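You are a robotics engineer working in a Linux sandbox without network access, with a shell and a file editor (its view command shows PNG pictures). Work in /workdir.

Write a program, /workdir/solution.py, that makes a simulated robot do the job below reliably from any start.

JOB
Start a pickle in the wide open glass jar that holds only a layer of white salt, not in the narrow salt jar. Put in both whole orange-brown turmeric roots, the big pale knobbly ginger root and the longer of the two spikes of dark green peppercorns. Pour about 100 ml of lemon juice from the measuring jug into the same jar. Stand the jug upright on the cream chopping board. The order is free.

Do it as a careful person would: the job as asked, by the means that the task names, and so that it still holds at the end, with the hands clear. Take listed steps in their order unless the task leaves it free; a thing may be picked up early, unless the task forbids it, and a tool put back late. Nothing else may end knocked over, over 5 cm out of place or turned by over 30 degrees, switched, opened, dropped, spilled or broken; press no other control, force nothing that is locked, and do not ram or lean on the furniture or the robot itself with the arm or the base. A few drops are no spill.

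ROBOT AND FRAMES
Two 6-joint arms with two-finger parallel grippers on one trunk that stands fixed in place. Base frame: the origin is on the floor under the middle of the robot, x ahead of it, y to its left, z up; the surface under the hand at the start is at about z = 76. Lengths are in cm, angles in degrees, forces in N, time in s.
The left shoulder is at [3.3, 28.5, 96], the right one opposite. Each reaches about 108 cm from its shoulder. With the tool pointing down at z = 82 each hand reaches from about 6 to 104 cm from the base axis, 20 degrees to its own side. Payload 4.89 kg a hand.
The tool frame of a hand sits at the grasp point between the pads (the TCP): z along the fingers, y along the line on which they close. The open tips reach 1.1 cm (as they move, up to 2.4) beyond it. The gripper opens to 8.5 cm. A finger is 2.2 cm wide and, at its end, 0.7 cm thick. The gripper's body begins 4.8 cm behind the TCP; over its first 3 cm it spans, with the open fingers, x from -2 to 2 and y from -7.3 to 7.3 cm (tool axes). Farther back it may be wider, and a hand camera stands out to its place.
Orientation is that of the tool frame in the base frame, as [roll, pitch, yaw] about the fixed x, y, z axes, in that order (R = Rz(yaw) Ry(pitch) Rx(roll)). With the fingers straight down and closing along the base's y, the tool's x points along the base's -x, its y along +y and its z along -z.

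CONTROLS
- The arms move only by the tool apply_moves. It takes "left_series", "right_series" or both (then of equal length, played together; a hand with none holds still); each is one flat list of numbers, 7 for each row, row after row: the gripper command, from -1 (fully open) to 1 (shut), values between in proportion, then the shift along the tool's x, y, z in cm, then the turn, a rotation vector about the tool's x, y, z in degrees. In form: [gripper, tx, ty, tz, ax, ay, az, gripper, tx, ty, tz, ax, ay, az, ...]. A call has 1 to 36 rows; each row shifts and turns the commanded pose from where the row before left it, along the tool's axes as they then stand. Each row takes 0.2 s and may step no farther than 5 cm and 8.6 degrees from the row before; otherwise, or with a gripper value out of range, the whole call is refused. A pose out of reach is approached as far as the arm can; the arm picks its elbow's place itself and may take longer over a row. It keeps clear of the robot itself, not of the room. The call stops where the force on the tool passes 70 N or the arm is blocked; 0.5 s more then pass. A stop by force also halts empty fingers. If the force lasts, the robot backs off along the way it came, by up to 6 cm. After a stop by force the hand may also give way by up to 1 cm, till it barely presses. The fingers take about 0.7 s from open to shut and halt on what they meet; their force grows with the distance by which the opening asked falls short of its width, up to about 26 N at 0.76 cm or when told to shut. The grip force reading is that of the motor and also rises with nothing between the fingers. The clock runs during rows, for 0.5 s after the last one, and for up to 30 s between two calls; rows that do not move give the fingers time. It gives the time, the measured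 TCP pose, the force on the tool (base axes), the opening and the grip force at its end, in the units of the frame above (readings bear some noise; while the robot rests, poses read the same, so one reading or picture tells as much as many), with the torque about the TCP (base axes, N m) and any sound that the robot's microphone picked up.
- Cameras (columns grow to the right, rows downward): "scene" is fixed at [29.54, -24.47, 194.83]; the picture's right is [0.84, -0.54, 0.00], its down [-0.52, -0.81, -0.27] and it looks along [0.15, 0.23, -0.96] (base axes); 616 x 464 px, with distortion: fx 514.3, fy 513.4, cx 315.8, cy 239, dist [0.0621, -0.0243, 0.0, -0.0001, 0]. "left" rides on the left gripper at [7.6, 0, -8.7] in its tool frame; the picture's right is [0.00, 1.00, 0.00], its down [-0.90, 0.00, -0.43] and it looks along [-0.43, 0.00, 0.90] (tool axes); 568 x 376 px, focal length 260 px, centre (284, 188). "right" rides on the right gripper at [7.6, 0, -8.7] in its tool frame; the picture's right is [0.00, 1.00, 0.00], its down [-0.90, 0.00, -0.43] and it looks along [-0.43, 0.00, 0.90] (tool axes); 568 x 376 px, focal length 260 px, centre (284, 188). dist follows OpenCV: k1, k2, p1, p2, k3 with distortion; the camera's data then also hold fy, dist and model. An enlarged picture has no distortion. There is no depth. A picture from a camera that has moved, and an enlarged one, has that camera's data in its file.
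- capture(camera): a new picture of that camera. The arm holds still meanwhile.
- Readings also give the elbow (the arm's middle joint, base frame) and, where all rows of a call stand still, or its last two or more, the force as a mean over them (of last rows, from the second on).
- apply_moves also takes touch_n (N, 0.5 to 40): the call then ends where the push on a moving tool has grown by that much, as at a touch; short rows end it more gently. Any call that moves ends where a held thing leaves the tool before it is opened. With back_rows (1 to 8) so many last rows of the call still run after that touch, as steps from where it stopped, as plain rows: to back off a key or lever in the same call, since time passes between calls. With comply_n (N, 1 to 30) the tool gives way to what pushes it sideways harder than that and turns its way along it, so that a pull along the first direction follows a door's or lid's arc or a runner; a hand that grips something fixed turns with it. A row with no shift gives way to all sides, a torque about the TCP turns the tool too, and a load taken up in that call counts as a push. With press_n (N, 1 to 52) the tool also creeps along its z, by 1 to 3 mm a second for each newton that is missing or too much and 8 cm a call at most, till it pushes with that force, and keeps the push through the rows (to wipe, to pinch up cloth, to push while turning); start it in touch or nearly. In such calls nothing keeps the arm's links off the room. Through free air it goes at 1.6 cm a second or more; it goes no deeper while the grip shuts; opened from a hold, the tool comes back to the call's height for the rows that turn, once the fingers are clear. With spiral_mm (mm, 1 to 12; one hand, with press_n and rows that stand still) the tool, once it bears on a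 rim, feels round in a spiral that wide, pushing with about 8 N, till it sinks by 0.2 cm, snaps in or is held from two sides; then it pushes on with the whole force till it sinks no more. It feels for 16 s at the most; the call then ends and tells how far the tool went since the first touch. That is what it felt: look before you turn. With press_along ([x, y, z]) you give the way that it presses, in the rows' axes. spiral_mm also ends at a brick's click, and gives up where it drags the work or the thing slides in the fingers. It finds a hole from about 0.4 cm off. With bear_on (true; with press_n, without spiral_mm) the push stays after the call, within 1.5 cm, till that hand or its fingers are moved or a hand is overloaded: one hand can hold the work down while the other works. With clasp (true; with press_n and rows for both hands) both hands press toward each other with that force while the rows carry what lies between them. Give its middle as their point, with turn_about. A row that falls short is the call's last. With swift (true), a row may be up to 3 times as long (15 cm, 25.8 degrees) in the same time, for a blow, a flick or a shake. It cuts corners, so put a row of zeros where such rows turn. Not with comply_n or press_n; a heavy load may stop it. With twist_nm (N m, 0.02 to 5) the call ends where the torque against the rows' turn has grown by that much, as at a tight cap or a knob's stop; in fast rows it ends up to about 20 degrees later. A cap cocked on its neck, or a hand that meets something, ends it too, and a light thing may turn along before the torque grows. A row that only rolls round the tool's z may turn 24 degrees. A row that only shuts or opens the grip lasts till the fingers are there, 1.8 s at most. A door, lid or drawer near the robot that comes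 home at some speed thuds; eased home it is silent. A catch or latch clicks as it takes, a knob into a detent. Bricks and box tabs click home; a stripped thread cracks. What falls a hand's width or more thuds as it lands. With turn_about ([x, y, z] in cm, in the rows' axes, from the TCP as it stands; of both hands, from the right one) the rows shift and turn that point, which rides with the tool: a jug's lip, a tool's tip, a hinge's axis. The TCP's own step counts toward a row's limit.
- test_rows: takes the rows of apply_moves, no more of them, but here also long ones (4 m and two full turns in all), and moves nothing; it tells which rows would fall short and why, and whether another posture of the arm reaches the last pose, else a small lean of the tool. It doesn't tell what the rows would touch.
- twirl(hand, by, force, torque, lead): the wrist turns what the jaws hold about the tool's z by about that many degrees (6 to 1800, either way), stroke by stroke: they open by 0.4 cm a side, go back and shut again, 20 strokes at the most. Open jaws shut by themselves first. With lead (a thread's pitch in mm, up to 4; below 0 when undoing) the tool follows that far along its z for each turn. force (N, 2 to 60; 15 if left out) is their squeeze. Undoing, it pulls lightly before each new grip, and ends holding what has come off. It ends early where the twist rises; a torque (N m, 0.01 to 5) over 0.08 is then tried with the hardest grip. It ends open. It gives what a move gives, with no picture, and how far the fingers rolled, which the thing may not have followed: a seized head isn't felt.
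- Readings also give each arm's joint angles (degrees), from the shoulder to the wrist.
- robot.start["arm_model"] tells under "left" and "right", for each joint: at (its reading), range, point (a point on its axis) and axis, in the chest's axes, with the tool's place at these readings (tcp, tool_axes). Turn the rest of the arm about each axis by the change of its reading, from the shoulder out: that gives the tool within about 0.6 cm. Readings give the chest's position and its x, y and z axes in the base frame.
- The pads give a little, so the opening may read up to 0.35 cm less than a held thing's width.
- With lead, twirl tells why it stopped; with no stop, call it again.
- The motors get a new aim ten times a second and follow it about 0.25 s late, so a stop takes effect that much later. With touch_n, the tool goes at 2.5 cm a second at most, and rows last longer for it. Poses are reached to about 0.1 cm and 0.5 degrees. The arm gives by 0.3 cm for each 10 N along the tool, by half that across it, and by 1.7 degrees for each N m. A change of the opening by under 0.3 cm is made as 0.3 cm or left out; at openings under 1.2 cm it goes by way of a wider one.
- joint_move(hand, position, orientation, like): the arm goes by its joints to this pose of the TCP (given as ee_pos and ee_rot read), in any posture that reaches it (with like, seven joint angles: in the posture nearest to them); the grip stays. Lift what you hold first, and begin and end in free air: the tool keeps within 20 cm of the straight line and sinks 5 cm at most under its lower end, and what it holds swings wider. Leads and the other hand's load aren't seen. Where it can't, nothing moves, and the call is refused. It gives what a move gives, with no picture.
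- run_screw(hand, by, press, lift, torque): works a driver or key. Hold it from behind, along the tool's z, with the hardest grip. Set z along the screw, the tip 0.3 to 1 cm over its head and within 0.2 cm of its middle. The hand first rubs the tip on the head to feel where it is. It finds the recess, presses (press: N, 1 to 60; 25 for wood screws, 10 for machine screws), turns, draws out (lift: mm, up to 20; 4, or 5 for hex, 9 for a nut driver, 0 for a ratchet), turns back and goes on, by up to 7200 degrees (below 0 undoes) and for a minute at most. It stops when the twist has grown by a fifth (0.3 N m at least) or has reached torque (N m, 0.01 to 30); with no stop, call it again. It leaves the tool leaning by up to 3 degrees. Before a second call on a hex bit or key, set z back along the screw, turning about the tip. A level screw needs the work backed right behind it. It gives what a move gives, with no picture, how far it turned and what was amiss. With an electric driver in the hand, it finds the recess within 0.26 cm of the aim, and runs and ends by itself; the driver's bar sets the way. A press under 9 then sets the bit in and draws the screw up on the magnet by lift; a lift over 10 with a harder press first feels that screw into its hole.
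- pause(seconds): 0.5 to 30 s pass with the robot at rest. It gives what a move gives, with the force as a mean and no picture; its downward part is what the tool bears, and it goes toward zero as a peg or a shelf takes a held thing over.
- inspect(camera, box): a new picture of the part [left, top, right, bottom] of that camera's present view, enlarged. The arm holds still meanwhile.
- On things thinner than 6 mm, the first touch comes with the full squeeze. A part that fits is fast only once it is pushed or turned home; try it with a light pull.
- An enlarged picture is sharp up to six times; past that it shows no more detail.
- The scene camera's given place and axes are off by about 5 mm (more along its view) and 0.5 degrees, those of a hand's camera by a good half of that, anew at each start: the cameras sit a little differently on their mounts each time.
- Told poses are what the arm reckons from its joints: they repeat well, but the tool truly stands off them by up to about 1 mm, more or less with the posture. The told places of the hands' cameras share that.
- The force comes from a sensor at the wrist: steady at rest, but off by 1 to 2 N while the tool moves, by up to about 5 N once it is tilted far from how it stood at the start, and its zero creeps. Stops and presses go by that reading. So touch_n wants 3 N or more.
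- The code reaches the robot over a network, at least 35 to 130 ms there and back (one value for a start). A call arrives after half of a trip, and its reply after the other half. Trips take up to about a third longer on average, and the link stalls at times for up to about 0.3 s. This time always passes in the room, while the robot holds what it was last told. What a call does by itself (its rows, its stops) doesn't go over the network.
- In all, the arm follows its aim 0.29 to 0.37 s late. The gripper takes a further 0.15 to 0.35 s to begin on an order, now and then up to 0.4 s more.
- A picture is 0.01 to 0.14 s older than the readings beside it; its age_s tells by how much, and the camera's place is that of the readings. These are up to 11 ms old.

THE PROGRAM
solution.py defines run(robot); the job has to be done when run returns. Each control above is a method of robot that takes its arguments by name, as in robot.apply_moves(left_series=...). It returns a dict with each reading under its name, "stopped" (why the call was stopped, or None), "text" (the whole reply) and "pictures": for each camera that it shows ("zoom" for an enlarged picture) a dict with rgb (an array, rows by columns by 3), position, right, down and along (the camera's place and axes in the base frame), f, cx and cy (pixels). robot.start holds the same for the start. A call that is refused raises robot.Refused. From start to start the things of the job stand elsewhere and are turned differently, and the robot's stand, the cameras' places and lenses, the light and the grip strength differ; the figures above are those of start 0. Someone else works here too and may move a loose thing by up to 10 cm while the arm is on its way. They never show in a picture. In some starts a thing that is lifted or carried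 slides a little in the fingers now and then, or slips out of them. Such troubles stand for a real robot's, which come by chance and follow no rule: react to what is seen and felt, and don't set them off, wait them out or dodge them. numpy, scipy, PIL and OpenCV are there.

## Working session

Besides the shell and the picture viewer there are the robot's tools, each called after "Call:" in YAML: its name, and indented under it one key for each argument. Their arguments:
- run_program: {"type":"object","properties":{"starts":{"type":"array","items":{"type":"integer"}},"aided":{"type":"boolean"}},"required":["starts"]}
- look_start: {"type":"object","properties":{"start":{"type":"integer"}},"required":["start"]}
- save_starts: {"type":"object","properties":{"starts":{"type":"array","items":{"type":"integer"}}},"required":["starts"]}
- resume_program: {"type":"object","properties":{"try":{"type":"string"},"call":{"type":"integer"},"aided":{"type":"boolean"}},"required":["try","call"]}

Start 0 reads:
time_s: 0.0
left_ee_pos: [52.75, 18.97, 119.12]
left_ee_rot: [-180.0, 0.0, -180.0]
left_force: [0.0, 0.0, 0.0]
left_wrist_torque: [0.0, 0.0, 0.0]
left_finger_gap: 8.53
left_grip_force: 0.0
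left_joint angles: [11.3, 2.0, 0.0, 80.9, 82.9, 90.0, 11.3]
left_elbow: [7.29, 40.98, 138.48]
right_ee_pos: [57.96, -35.53, 119.52]
right_ee_rot: [-180.0, 0.0, 180.0]
right_force: [0.0, 0.0, 0.0]
right_wrist_torque: [0.0, 0.0, 0.0]
right_finger_gap: 8.53
right_grip_force: 0.1
right_joint angles: [-7.7, 2.4, 0.0, 79.9, 82.2, 90.0, -7.7]
right_elbow: [7.81, -41.51, 138.51]
chest position: [-0.0, 0.02, 96.0]
chest axes: [[1.0, 0.0, 0.0], [0.0, 1.0, 0.0], [0.0, 0.0, 1.0]]
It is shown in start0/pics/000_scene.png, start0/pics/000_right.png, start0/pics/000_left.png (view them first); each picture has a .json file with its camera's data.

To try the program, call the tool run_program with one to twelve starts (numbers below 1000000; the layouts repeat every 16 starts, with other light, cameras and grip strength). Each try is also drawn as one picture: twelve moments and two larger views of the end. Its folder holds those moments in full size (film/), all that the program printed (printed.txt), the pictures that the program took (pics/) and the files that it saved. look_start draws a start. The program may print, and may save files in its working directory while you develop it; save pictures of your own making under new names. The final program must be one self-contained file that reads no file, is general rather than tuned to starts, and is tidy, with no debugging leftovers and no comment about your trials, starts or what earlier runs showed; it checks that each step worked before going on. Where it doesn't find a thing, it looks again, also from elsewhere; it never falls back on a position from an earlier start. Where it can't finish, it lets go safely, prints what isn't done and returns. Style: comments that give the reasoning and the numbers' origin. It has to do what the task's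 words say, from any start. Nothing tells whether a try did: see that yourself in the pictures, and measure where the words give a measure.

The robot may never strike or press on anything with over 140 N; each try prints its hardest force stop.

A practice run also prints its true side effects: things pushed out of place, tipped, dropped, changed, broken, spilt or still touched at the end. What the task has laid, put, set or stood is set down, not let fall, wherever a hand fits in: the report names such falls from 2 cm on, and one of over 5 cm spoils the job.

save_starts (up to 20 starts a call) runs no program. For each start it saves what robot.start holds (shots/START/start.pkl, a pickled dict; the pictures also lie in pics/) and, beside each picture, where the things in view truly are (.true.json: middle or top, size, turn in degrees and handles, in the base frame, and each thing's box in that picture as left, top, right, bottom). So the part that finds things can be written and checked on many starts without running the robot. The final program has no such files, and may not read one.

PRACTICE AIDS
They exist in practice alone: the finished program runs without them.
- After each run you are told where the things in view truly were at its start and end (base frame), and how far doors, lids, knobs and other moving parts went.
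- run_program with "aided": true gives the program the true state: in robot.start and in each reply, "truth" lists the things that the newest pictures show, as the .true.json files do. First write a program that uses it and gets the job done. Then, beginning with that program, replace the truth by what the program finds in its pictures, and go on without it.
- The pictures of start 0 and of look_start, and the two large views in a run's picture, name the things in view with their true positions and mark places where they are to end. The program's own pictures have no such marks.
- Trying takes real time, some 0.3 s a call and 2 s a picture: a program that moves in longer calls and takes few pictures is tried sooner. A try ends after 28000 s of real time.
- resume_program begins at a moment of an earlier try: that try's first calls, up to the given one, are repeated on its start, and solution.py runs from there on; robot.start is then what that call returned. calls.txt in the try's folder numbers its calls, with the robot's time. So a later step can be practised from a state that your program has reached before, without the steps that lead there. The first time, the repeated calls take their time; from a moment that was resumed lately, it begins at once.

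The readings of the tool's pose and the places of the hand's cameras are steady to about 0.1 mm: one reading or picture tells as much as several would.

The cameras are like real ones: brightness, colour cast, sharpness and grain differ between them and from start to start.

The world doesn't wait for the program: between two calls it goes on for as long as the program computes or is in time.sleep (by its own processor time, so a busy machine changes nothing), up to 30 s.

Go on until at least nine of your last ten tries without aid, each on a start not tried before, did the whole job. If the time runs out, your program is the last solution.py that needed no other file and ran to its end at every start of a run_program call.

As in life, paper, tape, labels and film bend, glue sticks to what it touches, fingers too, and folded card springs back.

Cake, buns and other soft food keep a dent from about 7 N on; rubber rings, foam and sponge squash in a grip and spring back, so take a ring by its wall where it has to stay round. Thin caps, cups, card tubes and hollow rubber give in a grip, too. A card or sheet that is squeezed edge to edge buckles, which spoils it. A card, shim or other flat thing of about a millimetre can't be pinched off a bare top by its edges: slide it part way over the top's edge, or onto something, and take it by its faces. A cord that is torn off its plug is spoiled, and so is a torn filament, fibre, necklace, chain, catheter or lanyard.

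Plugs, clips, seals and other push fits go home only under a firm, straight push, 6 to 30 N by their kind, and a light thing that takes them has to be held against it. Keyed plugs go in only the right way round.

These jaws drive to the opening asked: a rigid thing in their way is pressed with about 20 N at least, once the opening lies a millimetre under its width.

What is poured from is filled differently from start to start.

```bash
cd /workdir; ls -laR . | head -50; for f in start0/pics/*.json; do echo $f; cat $f; echo; done; nproc; free -g; python3 -V; pip list 2>/dev/null
```

```text
.:
total 16
drwxr-xr-x  4 agent agent 4096 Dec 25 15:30 .
drwxr-xr-x 22 root  root  4096 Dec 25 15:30 ..
drwxr-xr-x  2 agent agent 4096 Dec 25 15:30 pics
drwxr-xr-x  3 agent agent 4096 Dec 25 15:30 start0

./pics:
total 8
drwxr-xr-x 2 agent agent 4096 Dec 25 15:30 .
drwxr-xr-x 4 agent agent 4096 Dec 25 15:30 ..

./start0:
total 12
drwxr-xr-x 3 agent agent 4096 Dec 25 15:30 .
drwxr-xr-x 4 agent agent 4096 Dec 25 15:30 ..
drwxr-xr-x 2 agent agent 4096 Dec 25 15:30 pics

./start0/pics:
total 1176
drwxr-xr-x 2 agent agent   4096 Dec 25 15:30 .
drwxr-xr-x 3 agent agent   4096 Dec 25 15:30 ..
-rw-r--r-- 1 agent agent    194 Jan  1  1970 000_left.json
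-rw-r--r-- 1 agent agent 305773 Jan  1  1970 000_left.png
-rw-r--r-- 1 agent agent    191 Jan  1  1970 000_right.json
-rw-r--r-- 1 agent agent 347082 Jan  1  1970 000_right.png
-rw-r--r-- 1 agent agent    271 Jan  1  1970 000_scene.json
-rw-r--r-- 1 agent agent 527892 Jan  1  1970 000_scene.png
start0/pics/000_left.json
{"position": [45.17, 18.95, 127.84], "right": [-0.0007, 1.0, -0.0009], "down": [0.9025, 0.001, 0.4309], "along": [0.4309, -0.0005, -0.9025], "f": 259.8, "cx": 284.0, "cy": 188.0, "age_s": 0.046}
start0/pics/000_right.json
{"position": [50.32, -35.56, 128.2], "right": [-0.0008, 1.0, -0.0011], "down": [0.9028, 0.0012, 0.43], "along": [0.43, -0.0007, -0.9028], "f": 259.8, "cx": 284.0, "cy": 188.0, "age_s": 0.044}
start0/pics/000_scene.json
{"position": [29.54, -24.47, 194.83], "right": [0.8391, -0.544, 0.0], "down": [-0.524, -0.8082, -0.2687], "along": [0.1462, 0.2255, -0.9632], "f": 514.3, "cx": 315.8, "cy": 239.0, "fy": 513.4, "dist": [0.0621, -0.0243, 0.0, -0.0001, 0], "model": "radial", "age_s": 0.025}
2
               total        used        free      shared  buff/cache   available
Mem:               3           0           3           0           0           3
Swap:              0           0           0
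Python 3.13.15
```

View /workdir/start0/pics/000_scene.png

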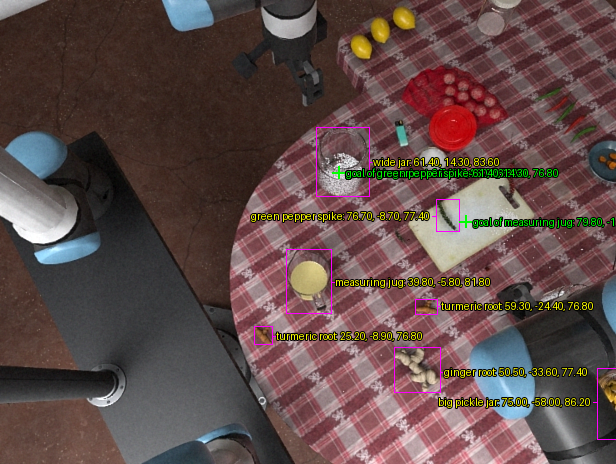

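View /workdir/start0/pics/000_right.png

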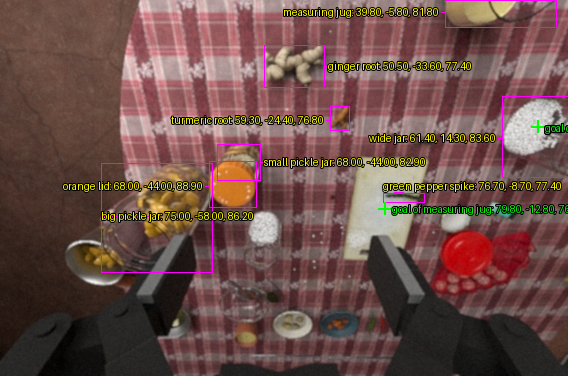

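View /workdir/start0/pics/000_left.png

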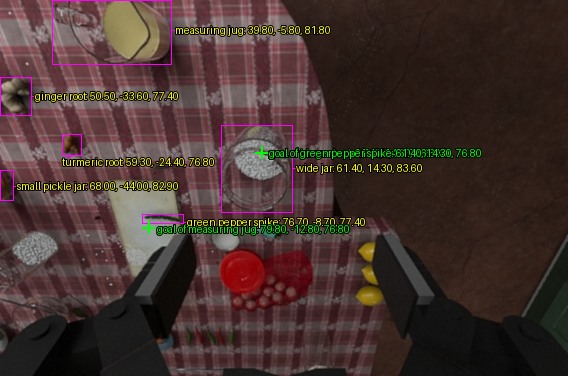

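Call:
save_starts:
  starts: [0,1,2,3,4,5,6,7,8,9,10,11,12,13,14,15]

```text
shots/0: start.pkl, pics/000_scene.true.json, pics/000_right.true.json, pics/000_left.true.json
shots/1: start.pkl, pics/000_scene.true.json, pics/000_right.true.json, pics/000_left.true.json
shots/2: start.pkl, pics/000_scene.true.json, pics/000_right.true.json, pics/000_left.true.json
shots/3: start.pkl, pics/000_scene.true.json, pics/000_right.true.json, pics/000_left.true.json
shots/4: start.pkl, pics/000_scene.true.json, pics/000_right.true.json, pics/000_left.true.json
shots/5: start.pkl, pics/000_scene.true.json, pics/000_right.true.json, pics/000_left.true.json
shots/6: start.pkl, pics/000_scene.true.json, pics/000_right.true.json, pics/000_left.true.json
shots/7: start.pkl, pics/000_scene.true.json, pics/000_right.true.json, pics/000_left.true.json
shots/8: start.pkl, pics/000_scene.true.json, pics/000_right.true.json, pics/000_left.true.json
shots/9: start.pkl, pics/000_scene.true.json, pics/000_right.true.json, pics/000_left.true.json
shots/10: start.pkl, pics/000_scene.true.json, pics/000_right.true.json, pics/000_left.true.json
shots/11: start.pkl, pics/000_scene.true.json, pics/000_right.true.json, pics/000_left.true.json
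shots/12: start.pkl, pics/000_scene.true.json, pics/000_right.true.json, pics/000_left.true.json
shots/13: start.pkl, pics/000_scene.true.json, pics/000_right.true.json, pics/000_left.true.json
shots/14: start.pkl, pics/000_scene.true.json, pics/000_right.true.json, pics/000_left.true.json
shots/15: start.pkl, pics/000_scene.true.json, pics/000_right.true.json, pics/000_left.true.json
```

```bash
cd /workdir; ls -R shots/0; cat shots/0/pics/000_scene.true.json; echo; cat shots/0/pics/000_right.true.json; python3 -c "
import pickle
s=pickle.load(open('shots/0/start.pkl','rb'))
for k,v in s.items():
    if k!='pictures': print(k, repr(v))
    else:
        for c,p in v.items(): print(c,{kk:(vv if kk!='rgb' else vv.shape) for kk,vv in p.items()})
import numpy, scipy, cv2, PIL
print(numpy.__version__, scipy.__version__, cv2.__version__, PIL.__version__)
"; python3 -c "import matplotlib; print(matplotlib.__version__)"; python3 -c "import sklearn"; python3 -c "import torch"; which gcc g++
```

```text
shots/0:
pics
start.pkl

shots/0/pics:
000_left.json
000_left.png
000_left.true.json
000_right.json
000_right.png
000_right.true.json
000_scene.json
000_scene.png
000_scene.true.json
{"time_s": 0.0, "things": [{"name": "turmeric root", "centre": [25.2, -8.9, 76.8], "size": [3.6, 5.2, 1.7], "yaw": 32.0, "tilt": 1, "foot_top_z": [75.9, 77.7], "box": [254, 326, 272, 344]}, {"name": "wide jar", "centre": [61.4, 14.3, 83.6], "size": [12.1, 12.1, 15.2], "yaw": 82.0, "tilt": 0, "foot_top_z": [76.0, 91.2], "box": [316, 127, 369, 196]}, {"name": "turmeric root", "centre": [59.3, -24.4, 76.8], "size": [3.4, 4.6, 1.6], "yaw": -99.0, "tilt": 7, "foot_top_z": [75.7, 77.9], "box": [415, 299, 437, 314]}, {"name": "ginger root", "centre": [50.5, -33.6, 77.4], "size": [10.6, 6.8, 2.9], "yaw": 96.0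, "tilt": 0, "foot_top_z": [76.0, 78.9], "box": [394, 347, 440, 392]}, {"name": "green pepper spike", "centre": [76.7, -8.7, 77.4], "size": [7.3, 5.9, 1.2], "yaw": -60.0, "tilt": 0, "foot_top_z": [76.8, 78.0], "box": [436, 199, 459, 231]}, {"name": "measuring jug", "centre": [39.8, -5.8, 81.8], "size": [13.8, 9.6, 11.6], "yaw": -101.0, "tilt": 0, "foot_top_z": [76.0, 87.6], "handles": [[38.6, -12.0, 82.4]], "box": [286, 249, 331, 313]}, {"name": "chopping board", "top": [79.8, -12.8, 76.8], "size": [13.1, 21.3], "yaw": 88.0}, {"name": "orange lid", "centre": [68.0, -44.0, 88.9], "size": [7.4, 7.4, 2.4], "yaw": 90.0, "tilt": 0, "foot_top_z": [87.7, 90.1]}, {"name": "small pickle jar", "centre": [68.0, -44.0, 82.9], "size": [7.0, 7.0, 13.8], "yaw": 90.0, "tilt": 0, "foot_top_z": [76.0, 89.8]}, {"name": "big pickle jar", "centre": [75.0, -58.0, 86.2], "size": [12.8, 12.8, 20.5], "yaw": 90.0, "tilt": 0, "foot_top_z": [76.0, 96.5], "box": [597, 368, 642, 439]}]}
{"time_s": 0.0, "things": [{"name": "turmeric root", "centre": [25.2, -8.9, 76.8], "size": [3.6, 5.2, 1.7], "yaw": 32.0, "tilt": 1, "foot_top_z": [75.9, 77.7]}, {"name": "wide jar", "centre": [61.4, 14.3, 83.6], "size": [12.1, 12.1, 15.2], "yaw": 82.0, "tilt": 0, "foot_top_z": [76.0, 91.2], "box": [502, 96, 568, 177]}, {"name": "turmeric root", "centre": [59.3, -24.4, 76.8], "size": [3.4, 4.6, 1.6], "yaw": -99.0, "tilt": 7, "foot_top_z": [75.7, 77.9], "box": [330, 106, 349, 130]}, {"name": "ginger root", "centre": [50.5, -33.6, 77.4], "size": [10.6, 6.8, 2.9], "yaw": 96.0, "tilt": 0, "foot_top_z": [76.0, 78.9], "box": [264, 45, 324, 87]}, {"name": "green pepper spike", "centre": [76.7, -8.7, 77.4], "size": [7.3, 5.9, 1.2], "yaw": -60.0, "tilt": 0, "foot_top_z": [76.8, 78.0], "box": [383, 193, 424, 202]}, {"name": "measuring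 jug", "centre": [39.8, -5.8, 81.8], "size": [13.8, 9.6, 11.6], "yaw": -101.0, "tilt": 0, "foot_top_z": [76.0, 87.6], "handles": [[38.6, -12.0, 82.4]], "box": [445, 0, 556, 27]}, {"name": "chopping board", "top": [79.8, -12.8, 76.8], "size": [13.1, 21.3], "yaw": 88.0}, {"name": "orange lid", "centre": [68.0, -44.0, 88.9], "size": [7.4, 7.4, 2.4], "yaw": 90.0, "tilt": 0, "foot_top_z": [87.7, 90.1], "box": [209, 161, 256, 207]}, {"name": "small pickle jar", "centre": [68.0, -44.0, 82.9], "size": [7.0, 7.0, 13.8], "yaw": 90.0, "tilt": 0, "foot_top_z": [76.0, 89.8], "box": [217, 144, 260, 180]}, {"name": "big pickle jar", "centre": [75.0, -58.0, 86.2], "size": [12.8, 12.8, 20.5], "yaw": 90.0, "tilt": 0, "foot_top_z": [76.0, 96.5], "box": [101, 163, 212, 272]}]}stopped None
text 'time_s: 0.0\nleft_ee_pos: [52.75, 18.97, 119.12]\nleft_ee_rot: [-180.0, 0.0, -180.0]\nleft_force: [0.0, 0.0, 0.0]\nleft_wrist_torque: [0.0, 0.0, 0.0]\nleft_finger_gap: 8.53\nleft_grip_force: 0.0\nleft_joint angles: [11.3, 2.0, 0.0, 80.9, 82.9, 90.0, 11.3]\nleft_elbow: [7.29, 40.98, 138.48]\nright_ee_pos: [57.96, -35.53, 119.52]\nright_ee_rot: [-180.0, 0.0, 180.0]\nright_force: [0.0, 0.0, 0.0]\nright_wrist_torque: [0.0, 0.0, 0.0]\nright_finger_gap: 8.53\nright_grip_force: 0.1\nright_joint angles: [-7.7, 2.4, 0.0, 79.9, 82.2, 90.0, -7.7]\nright_elbow: [7.81, -41.51, 138.51]\nchest position: [-0.0, 0.02, 96.0]\nchest axes: [[1.0, 0.0, 0.0], [0.0, 1.0, 0.0], [0.0, 0.0, 1.0]]'
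time_s 0.0
left_ee_pos [52.75, 18.97, 119.12]
left_ee_rot [-180.0, 0.0, -180.0]
left_force [0.0, 0.0, 0.0]
left_wrist_torque [0.0, 0.0, 0.0]
left_finger_gap 8.53
left_grip_force 0.0
left_joint angles [11.3, 2.0, 0.0, 80.9, 82.9, 90.0, 11.3]
left_elbow [7.29, 40.98, 138.48]
right_ee_pos [57.96, -35.53, 119.52]
right_ee_rot [-180.0, 0.0, 180.0]
right_force [0.0, 0.0, 0.0]
right_wrist_torque [0.0, 0.0, 0.0]
right_finger_gap 8.53
right_grip_force 0.1
right_joint angles [-7.7, 2.4, 0.0, 79.9, 82.2, 90.0, -7.7]
right_elbow [7.81, -41.51, 138.51]
chest position [-0.0, 0.02, 96.0]
chest axes [[1.0, 0.0, 0.0], [0.0, 1.0, 0.0], [0.0, 0.0, 1.0]]
scene {'position': array([ 29.54, -24.47, 194.83]), 'right': array([ 0.8391, -0.544 ,  0.    ]), 'down': array([-0.524 , -0.8082, -0.2687]), 'along': array([ 0.1462,  0.2255, -0.9632]), 'f': 514.3, 'cx': 315.8, 'cy': 239.0, 'fy': 513.4, 'dist': array([ 0.0621, -0.0243,  0.    , -0.0001,  0.    ]), 'model': 'radial', 'age_s': 0.025, 'rgb': (464, 616, 3)}
right {'position': array([ 50.32, -35.56, 128.2 ]), 'right': array([-8.0e-04,  1.0e+00, -1.1e-03]), 'down': array([0.9028, 0.0012, 0.43  ]), 'along': array([ 4.300e-01, -7.000e-04, -9.028e-01]), 'f': 259.8, 'cx': 284.0, 'cy': 188.0, 'age_s': 0.044, 'rgb': (376, 568, 3)}
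left {'position': array([ 45.17,  18.95, 127.84]), 'right': array([-7.e-04,  1.e+00, -9.e-04]), 'down': array([0.9025, 0.001 , 0.4309]), 'along': array([ 4.309e-01, -5.000e-04, -9.025e-01]), 'f': 259.8, 'cx': 284.0, 'cy': 188.0, 'age_s': 0.046, 'rgb': (376, 568, 3)}
arm_model {'left': {'at': [11.33, 1.97, 0.0, 80.93, 82.91, 90.0, 11.34], 'range': [[-170.0, 170.0], [-95.0, 112.0], [0.0, 0.0], [2.0, 164.0], [-66.0, 273.0], [-170.0, 170.0], [-175.0, 175.0]], 'point': [[6.0, 42.0, 0.0], [3.29, 28.47, 0.0], [3.29, 28.47, 0.0], [7.3, 41.03, 42.47], [45.44, 33.38, 47.32], [42.94, 20.93, 47.32], [52.75, 18.96, 37.32]], 'axis': [[0.0, 0.0, -1.0], [0.1965, 0.9805, 0.0], [0.0, 0.0, 0.0], [0.1965, 0.9805, 0.0], [-0.1965, -0.9805, 0.0], [0.9805, -0.1965, 0.0001], [-0.0001, 0.0, 1.0]], 'slides': [False, False, False, False, False, False, False], 'tcp': [52.75, 18.96, 23.11], 'tool_axes': [[-1.0, -0.0001, -0.0001], [-0.0001, 1.0, 0.0], [0.0001, 0.0, -1.0]]}, 'right': {'at': [-7.72, 2.39, 0.0, 79.89, 82.23, 90.02, -7.73], 'range': [[-170.0, 170.0], [-95.0, 112.0], [0.0, 0.0], [2.0, 164.0], [-66.0, 273.0], [-170.0, 170.0], [-175.0, 175.0]], 'point': [[6.0, -42.0, 0.0], [7.85, -28.33, 0.0], [7.85, -28.33, 0.0], [7.85, -41.54, 42.46], [46.34, -46.76, 47.73], [48.05, -34.18, 47.73], [57.95, -35.53, 37.72]], 'axis': [[0.0, 0.0, 1.0], [0.1344, 0.9909, 0.0], [0.0, 0.0, 0.0], [0.1344, 0.9909, 0.0], [-0.1344, -0.9909, 0.0], [-0.9909, 0.1344, 0.0007], [-0.0008, -0.0003, -1.0]], 'slides': [False, False, False, False, False, False, False], 'tcp': [57.94, -35.53, 23.52], 'tool_axes': [[-1.0, -0.0001, 0.0008], [-0.0001, 1.0, -0.0003], [-0.0008, -0.0003, -1.0]]}}
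2.3.5 1.16.1 4.12.0 12.3.0Traceback (most recent call last):
  File "<string>", line 1, in <module>
    import matplotlib; print(matplotlib.__version__)
    ^^^^^^^^^^^^^^^^^
ModuleNotFoundError: No module named 'matplotlib'
Traceback (most recent call last):
  File "<string>", line 1, in <module>
    import sklearn
ModuleNotFoundError: No module named 'sklearn'
Traceback (most recent call last):
  File "<string>", line 1, in <module>
    import torch
ModuleNotFoundError: No module named 'torch'
which: no gcc in (/usr/local/sbin:/usr/local/bin:/usr/sbin:/usr/bin:/sbin:/bin)
which: no g++ in (/usr/local/sbin:/usr/local/bin:/usr/sbin:/usr/bin:/sbin:/bin)
```

```bash
cd /workdir; mkdir -p dev v; cat > dev/sheet.py <<'E'
import pickle, numpy as np, cv2, json
for g in range(4):
    ims=[]
    for s in range(g*4,g*4+4):
        st=pickle.load(open(f'shots/{s}/start.pkl','rb'))
        im=st['pictures']['scene']['rgb'][:,:,::-1].copy()
        im=cv2.resize(im,None,fx=1.5,fy=1.5,interpolation=cv2.INTER_CUBIC)
        cv2.putText(im,str(s),(10,30),0,1,(0,255,0),2)
        ims.append(im)
    cv2.imwrite(f'v/sheet{g}.png',np.vstack([np.hstack(ims[:2]),np.hstack(ims[2:])]))
for s in range(16):
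    st=pickle.load(open(f'shots/{s}/start.pkl','rb'))
    T={}
    print('==',s,st['left_ee_pos'],st['right_ee_pos'],st['chest position'],st['pictures']['scene']['position'],st['pictures']['scene']['f'],st['pictures']['left']['f'])
    for t in json.load(open(f'shots/{s}/pics/000_scene.true.json'))['things']:
        print('  ',t['name'],t.get('centre',t.get('top')),t['size'],t['yaw'],t.get('tilt'),t.get('foot_top_z'),t.get('handles',''))
E
python3 dev/sheet.py
```

```text
== 0 [52.75, 18.97, 119.12] [57.96, -35.53, 119.52] [-0.0, 0.02, 96.0] [ 29.54 -24.47 194.83] 514.3 259.8
   turmeric root [25.2, -8.9, 76.8] [3.6, 5.2, 1.7] 32.0 1 [75.9, 77.7] 
   wide jar [61.4, 14.3, 83.6] [12.1, 12.1, 15.2] 82.0 0 [76.0, 91.2] 
   turmeric root [59.3, -24.4, 76.8] [3.4, 4.6, 1.6] -99.0 7 [75.7, 77.9] 
   ginger root [50.5, -33.6, 77.4] [10.6, 6.8, 2.9] 96.0 0 [76.0, 78.9] 
   green pepper spike [76.7, -8.7, 77.4] [7.3, 5.9, 1.2] -60.0 0 [76.8, 78.0] 
   measuring jug [39.8, -5.8, 81.8] [13.8, 9.6, 11.6] -101.0 0 [76.0, 87.6] [[38.6, -12.0, 82.4]]
   chopping board [79.8, -12.8, 76.8] [13.1, 21.3] 88.0 None None 
   orange lid [68.0, -44.0, 88.9] [7.4, 7.4, 2.4] 90.0 0 [87.7, 90.1] 
   small pickle jar [68.0, -44.0, 82.9] [7.0, 7.0, 13.8] 90.0 0 [76.0, 89.8] 
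   big pickle jar [75.0, -58.0, 86.2] [12.8, 12.8, 20.5] 90.0 0 [76.0, 96.5] 
== 1 [46.68, 8.49, 118.0] [53.5, -32.75, 118.97] [-0.01, 0.0, 95.99] [ 85.54  -6.12 189.68] 477.1 259.8
   turmeric root [52.6, -17.7, 76.8] [3.6, 5.2, 1.7] 98.0 1 [75.9, 77.7] 
   wide jar [71.6, 7.2, 83.6] [12.1, 12.1, 15.2] 53.0 0 [76.0, 91.2] 
   turmeric root [68.4, -43.5, 76.8] [3.4, 4.6, 1.6] -102.0 7 [75.7, 77.9] 
   ginger root [62.2, -20.5, 77.4] [10.6, 6.8, 2.9] -76.0 0 [76.0, 78.9] 
   green pepper spike [93.6, -24.3, 77.4] [7.3, 5.9, 1.2] -156.0 0 [76.8, 78.0] 
   measuring jug [46.2, -3.1, 81.8] [13.8, 9.6, 11.6] 163.0 0 [76.0, 87.6] [[40.2, -1.3, 82.4]]
   chopping board [89.9, -22.7, 76.8] [13.1, 21.3] 88.0 None None 
   orange lid [78.0, -54.0, 88.9] [7.4, 7.4, 2.4] 90.0 0 [87.7, 90.1] 
== 2 [46.57, 8.99, 115.04] [52.71, -31.54, 117.61] [0.0, -0.01, 96.0] [ 52.33  -1.66 192.9 ] 535.8 259.8
   turmeric root [32.9, -14.4, 76.8] [3.6, 5.2, 1.7] -26.0 1 [75.9, 77.7] 
   wide jar [51.4, 7.7, 83.6] [12.1, 12.1, 15.2] -140.0 0 [76.0, 91.2] 
   turmeric root [52.9, -22.8, 76.8] [3.4, 4.6, 1.6] 74.0 7 [75.7, 77.9] 
   ginger root [53.6, -33.8, 77.4] [10.6, 6.8, 2.9] 111.0 0 [76.0, 78.9] 
   green pepper spike [85.3, -17.1, 77.4] [7.3, 5.9, 1.2] -29.0 0 [76.8, 78.0] 
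   measuring jug [32.8, 0.2, 81.8] [13.8, 9.6, 11.6] 0.0 0 [76.0, 87.6] [[39.0, 0.2, 82.4]]
   chopping board [79.8, -12.7, 76.8] [13.1, 21.3] 88.0 None None 
   orange lid [68.0, -44.0, 88.9] [7.4, 7.4, 2.4] 90.0 0 [87.7, 90.1] 
   small pickle jar [68.0, -44.0, 82.9] [7.0, 7.0, 13.8] 90.0 0 [76.0, 89.8] 
== 3 [42.16, 21.8, 124.99] [45.42, -13.62, 121.52] [-0.01, 0.01, 96.0] [ 65.23  -4.36 189.27] 428.5 259.8
   turmeric root [77.9, -6.7, 76.8] [3.6, 5.2, 1.7] 139.0 1 [75.9, 77.7] 
   wide jar [56.7, 16.3, 83.6] [12.1, 12.1, 15.2] -74.0 0 [76.0, 91.2] 
   turmeric root [48.9, -12.7, 76.8] [3.4, 4.6, 1.6] 3.0 7 [75.7, 77.9] 
   ginger root [83.9, -21.2, 77.4] [10.6, 6.8, 2.9] -133.0 0 [76.0, 78.9] 
   green pepper spike [91.1, 14.8, 77.4] [7.3, 5.9, 1.2] 95.0 0 [76.8, 78.0] 
   measuring jug [66.6, -0.8, 81.8] [13.8, 9.6, 11.6] -166.0 0 [76.0, 87.6] [[60.5, -2.4, 82.4]]
   chopping board [93.8, 12.1, 76.8] [13.1, 21.3] 133.0 None None 
== 4 [46.89, 7.37, 116.53] [47.56, -29.66, 124.8] [-0.01, 0.01, 96.01] [ 80.75 -22.19 188.45] 443.2 259.8
   turmeric root [62.5, -13.2, 76.8] [3.6, 5.2, 1.7] -36.0 1 [75.9, 77.7] 
   wide jar [71.9, 11.9, 83.6] [12.1, 12.1, 15.2] -177.0 0 [76.0, 91.2] 
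   turmeric root [41.8, -37.9, 76.8] [3.4, 4.6, 1.6] 24.0 7 [75.7, 77.9] 
   ginger root [70.4, -23.0, 77.4] [10.6, 6.8, 2.9] -10.0 0 [76.0, 78.9] 
   green pepper spike [83.0, -17.9, 77.4] [7.3, 5.9, 1.2] -176.0 0 [76.8, 78.0] 
   measuring jug [54.0, -0.9, 81.8] [13.8, 9.6, 11.6] -30.0 0 [76.0, 87.6] [[59.5, -4.0, 82.4]]
   chopping board [89.8, -17.8, 76.8] [13.1, 21.3] 88.0 None None 
== 5 [52.25, 20.31, 115.34] [45.67, -12.77, 121.41] [0.01, -0.01, 96.0] [ 72.11  10.05 192.17] 601.5 259.8
   turmeric root [45.2, -0.3, 76.8] [3.6, 5.2, 1.7] -64.0 1 [75.9, 77.7] 
   wide jar [67.2, 20.9, 83.6] [12.1, 12.1, 15.2] -88.0 0 [76.0, 91.2] 
   turmeric root [59.2, -19.8, 76.8] [3.4, 4.6, 1.6] -47.0 7 [75.7, 77.9] 
   ginger root [56.5, -2.6, 77.4] [10.6, 6.8, 2.9] 44.0 0 [76.0, 78.9] 
   green pepper spike [89.7, -10.4, 77.4] [7.3, 5.9, 1.2] 122.0 0 [76.8, 78.0] 
   measuring jug [42.7, 12.9, 81.8] [13.8, 9.6, 11.6] -110.0 0 [76.0, 87.6] [[40.6, 7.0, 82.4]]
   chopping board [84.8, -7.8, 76.8] [13.1, 21.3] 88.0 None None 
== 6 [43.48, 18.8, 125.0] [50.18, -24.98, 119.89] [0.01, -0.01, 96.02] [ 76.35   5.46 193.29] 482.3 259.8
   turmeric root [35.8, -26.3, 76.8] [3.6, 5.2, 1.7] -168.0 1 [75.9, 77.7] 
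   wide jar [65.2, 22.4, 83.6] [12.1, 12.1, 15.2] -35.0 0 [76.0, 91.2] 
   turmeric root [32.2, -12.4, 76.8] [3.4, 4.6, 1.6] 9.0 7 [75.7, 77.9] 
   ginger root [58.5, -23.2, 77.4] [10.6, 6.8, 2.9] 16.0 0 [76.0, 78.9] 
   green pepper spike [76.5, -10.8, 77.4] [7.3, 5.9, 1.2] -104.0 0 [76.8, 78.0] 
   measuring jug [33.8, 5.5, 81.8] [13.8, 9.6, 11.6] 107.0 0 [76.0, 87.6] [[31.9, 11.5, 82.4]]
   chopping board [79.8, -12.8, 76.8] [13.1, 21.3] 88.0 None None 
   orange lid [68.0, -44.0, 88.9] [7.4, 7.4, 2.4] 90.0 0 [87.7, 90.1] 
== 7 [52.59, 19.45, 120.48] [44.78, -15.76, 120.19] [-0.01, -0.0, 96.0] [ 91.2  -31.39 219.2 ] 589.0 259.8
   turmeric root [38.4, 8.2, 76.8] [3.6, 5.2, 1.7] 31.0 1 [75.9, 77.7] 
   wide jar [60.1, 22.0, 83.6] [12.1, 12.1, 15.2] 90.0 0 [76.0, 91.2] 
   turmeric root [28.5, 2.0, 76.8] [3.4, 4.6, 1.6] -134.0 7 [75.7, 77.9] 
   ginger root [52.5, -25.2, 77.4] [10.6, 6.8, 2.9] 63.0 0 [76.0, 78.9] 
   green pepper spike [71.6, -8.4, 77.4] [7.3, 5.9, 1.2] 165.0 0 [76.8, 78.0] 
   measuring jug [50.0, 2.2, 81.8] [13.8, 9.6, 11.6] -95.0 0 [76.0, 87.6] [[49.5, -4.1, 82.4]]
   chopping board [79.8, -12.8, 76.8] [13.1, 21.3] 88.0 None None 
== 8 [50.13, 25.06, 120.52] [44.74, -15.71, 124.47] [-0.0, -0.01, 96.0] [ 66.4   -5.17 197.72] 594.7 259.8
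   turmeric root [48.1, -18.8, 76.8] [3.6, 5.2, 1.7] 114.0 1 [75.9, 77.7] 
   wide jar [56.8, 22.6, 83.6] [12.1, 12.1, 15.2] -74.0 0 [76.0, 91.2] 
   turmeric root [58.3, -20.3, 76.8] [3.4, 4.6, 1.6] -99.0 7 [75.7, 77.9] 
   ginger root [84.3, -17.5, 77.4] [10.6, 6.8, 2.9] -55.0 0 [76.0, 78.9] 
   green pepper spike [88.5, 12.4, 77.4] [7.3, 5.9, 1.2] -138.0 0 [76.8, 78.0] 
   measuring jug [57.9, -0.4, 81.8] [13.8, 9.6, 11.6] 75.0 0 [76.0, 87.6] [[59.5, 5.6, 82.4]]
   chopping board [93.8, 12.1, 76.8] [13.1, 21.3] 133.0 None None 
== 9 [52.88, 18.37, 117.25] [51.17, -22.9, 122.61] [0.01, -0.0, 96.0] [  9.8    1.55 219.94] 629.7 259.8
   turmeric root [53.5, 0.7, 76.8] [3.6, 5.2, 1.7] -53.0 1 [75.9, 77.7] 
   wide jar [55.4, 19.4, 83.6] [12.1, 12.1, 15.2] 4.0 0 [76.0, 91.2] 
   turmeric root [38.5, -23.8, 76.8] [3.4, 4.6, 1.6] -173.0 7 [75.7, 77.9] 
   ginger root [58.0, -17.0, 77.4] [10.6, 6.8, 2.9] -37.0 0 [76.0, 78.9] 
   green pepper spike [89.6, -10.2, 77.4] [7.3, 5.9, 1.2] -115.0 0 [76.8, 78.0] 
   measuring jug [41.3, 10.2, 81.8] [13.8, 9.6, 11.6] -101.0 0 [76.0, 87.6] [[40.1, 4.0, 82.4]]
   chopping board [84.8, -7.8, 76.8] [13.1, 21.3] 88.0 None None 
   orange lid [73.0, -39.0, 88.9] [7.4, 7.4, 2.4] 90.0 0 [87.7, 90.1] 
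== 10 [46.11, 11.27, 121.09] [56.44, -32.13, 119.52] [-0.0, 0.01, 96.0] [ 86.48  -2.62 190.08] 495.0 259.8
   turmeric root [39.5, -6.8, 76.8] [3.6, 5.2, 1.7] 9.0 1 [75.9, 77.7] 
   wide jar [55.9, 9.6, 83.6] [12.1, 12.1, 15.2] -82.0 0 [76.0, 91.2] 
   turmeric root [29.4, -29.6, 76.8] [3.4, 4.6, 1.6] -170.0 7 [75.7, 77.9] 
   ginger root [56.4, -32.7, 77.4] [10.6, 6.8, 2.9] -91.0 0 [76.0, 78.9] 
   green pepper spike [86.4, -22.0, 77.4] [7.3, 5.9, 1.2] -20.0 0 [76.8, 78.0] 
   measuring jug [61.2, -6.4, 81.8] [13.8, 9.6, 11.6] 164.0 0 [76.0, 87.6] [[55.2, -4.7, 82.4]]
   chopping board [84.9, -22.7, 76.8] [13.1, 21.3] 88.0 None None 
   orange lid [73.0, -54.0, 88.9] [7.4, 7.4, 2.4] 90.0 0 [87.7, 90.1] 
== 11 [50.18, 25.03, 118.29] [45.39, -13.81, 122.42] [0.0, 0.0, 96.0] [ 55.98  -8.14 191.39] 510.8 259.8
   turmeric root [42.6, 19.4, 76.8] [3.6, 5.2, 1.7] 169.0 1 [75.9, 77.7] 
   wide jar [65.5, 26.5, 83.6] [12.1, 12.1, 15.2] -104.0 0 [76.0, 91.2] 
   turmeric root [44.5, -11.0, 76.8] [3.4, 4.6, 1.6] 47.0 7 [75.7, 77.9] 
   ginger root [49.7, -27.8, 77.4] [10.6, 6.8, 2.9] 171.0 0 [76.0, 78.9] 
   green pepper spike [78.4, -7.2, 77.4] [7.3, 5.9, 1.2] 138.0 0 [76.8, 78.0] 
   measuring jug [41.1, 7.9, 81.8] [13.8, 9.6, 11.6] -161.0 0 [76.0, 87.6] [[35.2, 5.9, 82.4]]
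   chopping board [79.8, -7.8, 76.8] [13.1, 21.3] 88.0 None None 
== 12 [47.75, 29.45, 116.04] [52.69, -19.09, 115.91] [-0.01, -0.0, 95.99] [ 60.15   5.26 198.19] 423.5 259.8
   turmeric root [27.4, 0.7, 76.8] [3.6, 5.2, 1.7] -54.0 1 [75.9, 77.7] 
   wide jar [60.1, 21.7, 83.6] [12.1, 12.1, 15.2] 166.0 0 [76.0, 91.2] 
   turmeric root [26.4, -9.9, 76.8] [3.4, 4.6, 1.6] -150.0 7 [75.7, 77.9] 
   ginger root [52.1, 2.2, 77.4] [10.6, 6.8, 2.9] -164.0 0 [76.0, 78.9] 
   green pepper spike [81.8, -4.7, 77.4] [7.3, 5.9, 1.2] -2.0 0 [76.8, 78.0] 
   measuring jug [45.0, 17.3, 81.8] [13.8, 9.6, 11.6] -96.0 0 [76.0, 87.6] [[44.3, 11.0, 82.4]]
   chopping board [79.8, -7.8, 76.8] [13.1, 21.3] 88.0 None None 
   orange lid [68.0, -39.0, 88.9] [7.4, 7.4, 2.4] 90.0 0 [87.7, 90.1] 
   small pickle jar [68.0, -39.0, 82.9] [7.0, 7.0, 13.8] 90.0 0 [76.0, 89.8] 
   green pepper spike [64.5, -2.2, 76.5] [3.9, 1.5, 1.0] 90.0 0 [76.0, 77.0] 
== 13 [46.27, 10.53, 116.17] [53.88, -33.76, 119.96] [0.0, 0.01, 95.99] [ 62.81   5.38 190.97] 629.7 259.8
   turmeric root [46.9, -12.5, 76.8] [3.6, 5.2, 1.7] 93.0 1 [75.9, 77.7] 
   wide jar [60.1, 17.0, 83.6] [12.1, 12.1, 15.2] 90.0 0 [76.0, 91.2] 
   turmeric root [32.5, -42.9, 76.8] [3.4, 4.6, 1.6] 166.0 7 [75.7, 77.9] 
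   ginger root [62.2, -28.8, 77.4] [10.6, 6.8, 2.9] 87.0 0 [76.0, 78.9] 
   green pepper spike [79.8, -15.0, 77.4] [7.3, 5.9, 1.2] 164.0 0 [76.8, 78.0] 
   measuring jug [52.5, 0.2, 81.8] [13.8, 9.6, 11.6] 108.0 0 [76.0, 87.6] [[50.6, 6.2, 82.4]]
   chopping board [79.8, -17.7, 76.8] [13.1, 21.3] 88.0 None None 
   orange lid [68.0, -49.0, 88.9] [7.4, 7.4, 2.4] 90.0 0 [87.7, 90.1] 
   small pickle jar [68.0, -49.0, 82.9] [7.0, 7.0, 13.8] 90.0 0 [76.0, 89.8] 
== 14 [45.48, 13.46, 123.34] [44.45, -16.65, 123.91] [0.0, 0.0, 95.99] [ 71.03   6.13 194.18] 458.7 259.8
   turmeric root [41.6, -27.4, 76.8] [3.6, 5.2, 1.7] 111.0 1 [75.9, 77.7] 
   wide jar [60.0, 21.6, 83.6] [12.1, 12.1, 15.2] 86.0 0 [76.0, 91.2] 
   turmeric root [36.8, -15.3, 76.8] [3.4, 4.6, 1.6] -156.0 7 [75.7, 77.9] 
   ginger root [61.1, 4.1, 77.4] [10.6, 6.8, 2.9] -55.0 0 [76.0, 78.9] 
   green pepper spike [85.8, -12.3, 77.4] [7.3, 5.9, 1.2] 68.0 0 [76.8, 78.0] 
   measuring jug [39.7, 5.4, 81.8] [13.8, 9.6, 11.6] 22.0 0 [76.0, 87.6] [[45.5, 7.8, 82.4]]
   chopping board [84.8, -12.8, 76.8] [13.1, 21.3] 88.0 None None 
== 15 [37.82, 8.84, 123.5] [45.95, -32.14, 124.9] [-0.01, -0.01, 95.99] [ 82.77 -20.52 192.09] 436.8 259.8
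   turmeric root [31.6, -10.9, 76.8] [3.6, 5.2, 1.7] 129.0 1 [75.9, 77.7] 
   wide jar [67.8, 13.1, 83.6] [12.1, 12.1, 15.2] -15.0 0 [76.0, 91.2] 
   turmeric root [44.2, -23.8, 76.8] [3.4, 4.6, 1.6] -101.0 7 [75.7, 77.9] 
   ginger root [76.8, -36.6, 77.4] [10.6, 6.8, 2.9] -4.0 0 [76.0, 78.9] 
   green pepper spike [80.3, -15.4, 77.4] [7.3, 5.9, 1.2] 84.0 0 [76.8, 78.0] 
   measuring jug [43.7, 4.2, 81.8] [13.8, 9.6, 11.6] 20.0 0 [76.0, 87.6] [[49.6, 6.4, 82.4]]
   chopping board [84.8, -17.8, 76.8] [13.1, 21.3] 88.0 None None 
```

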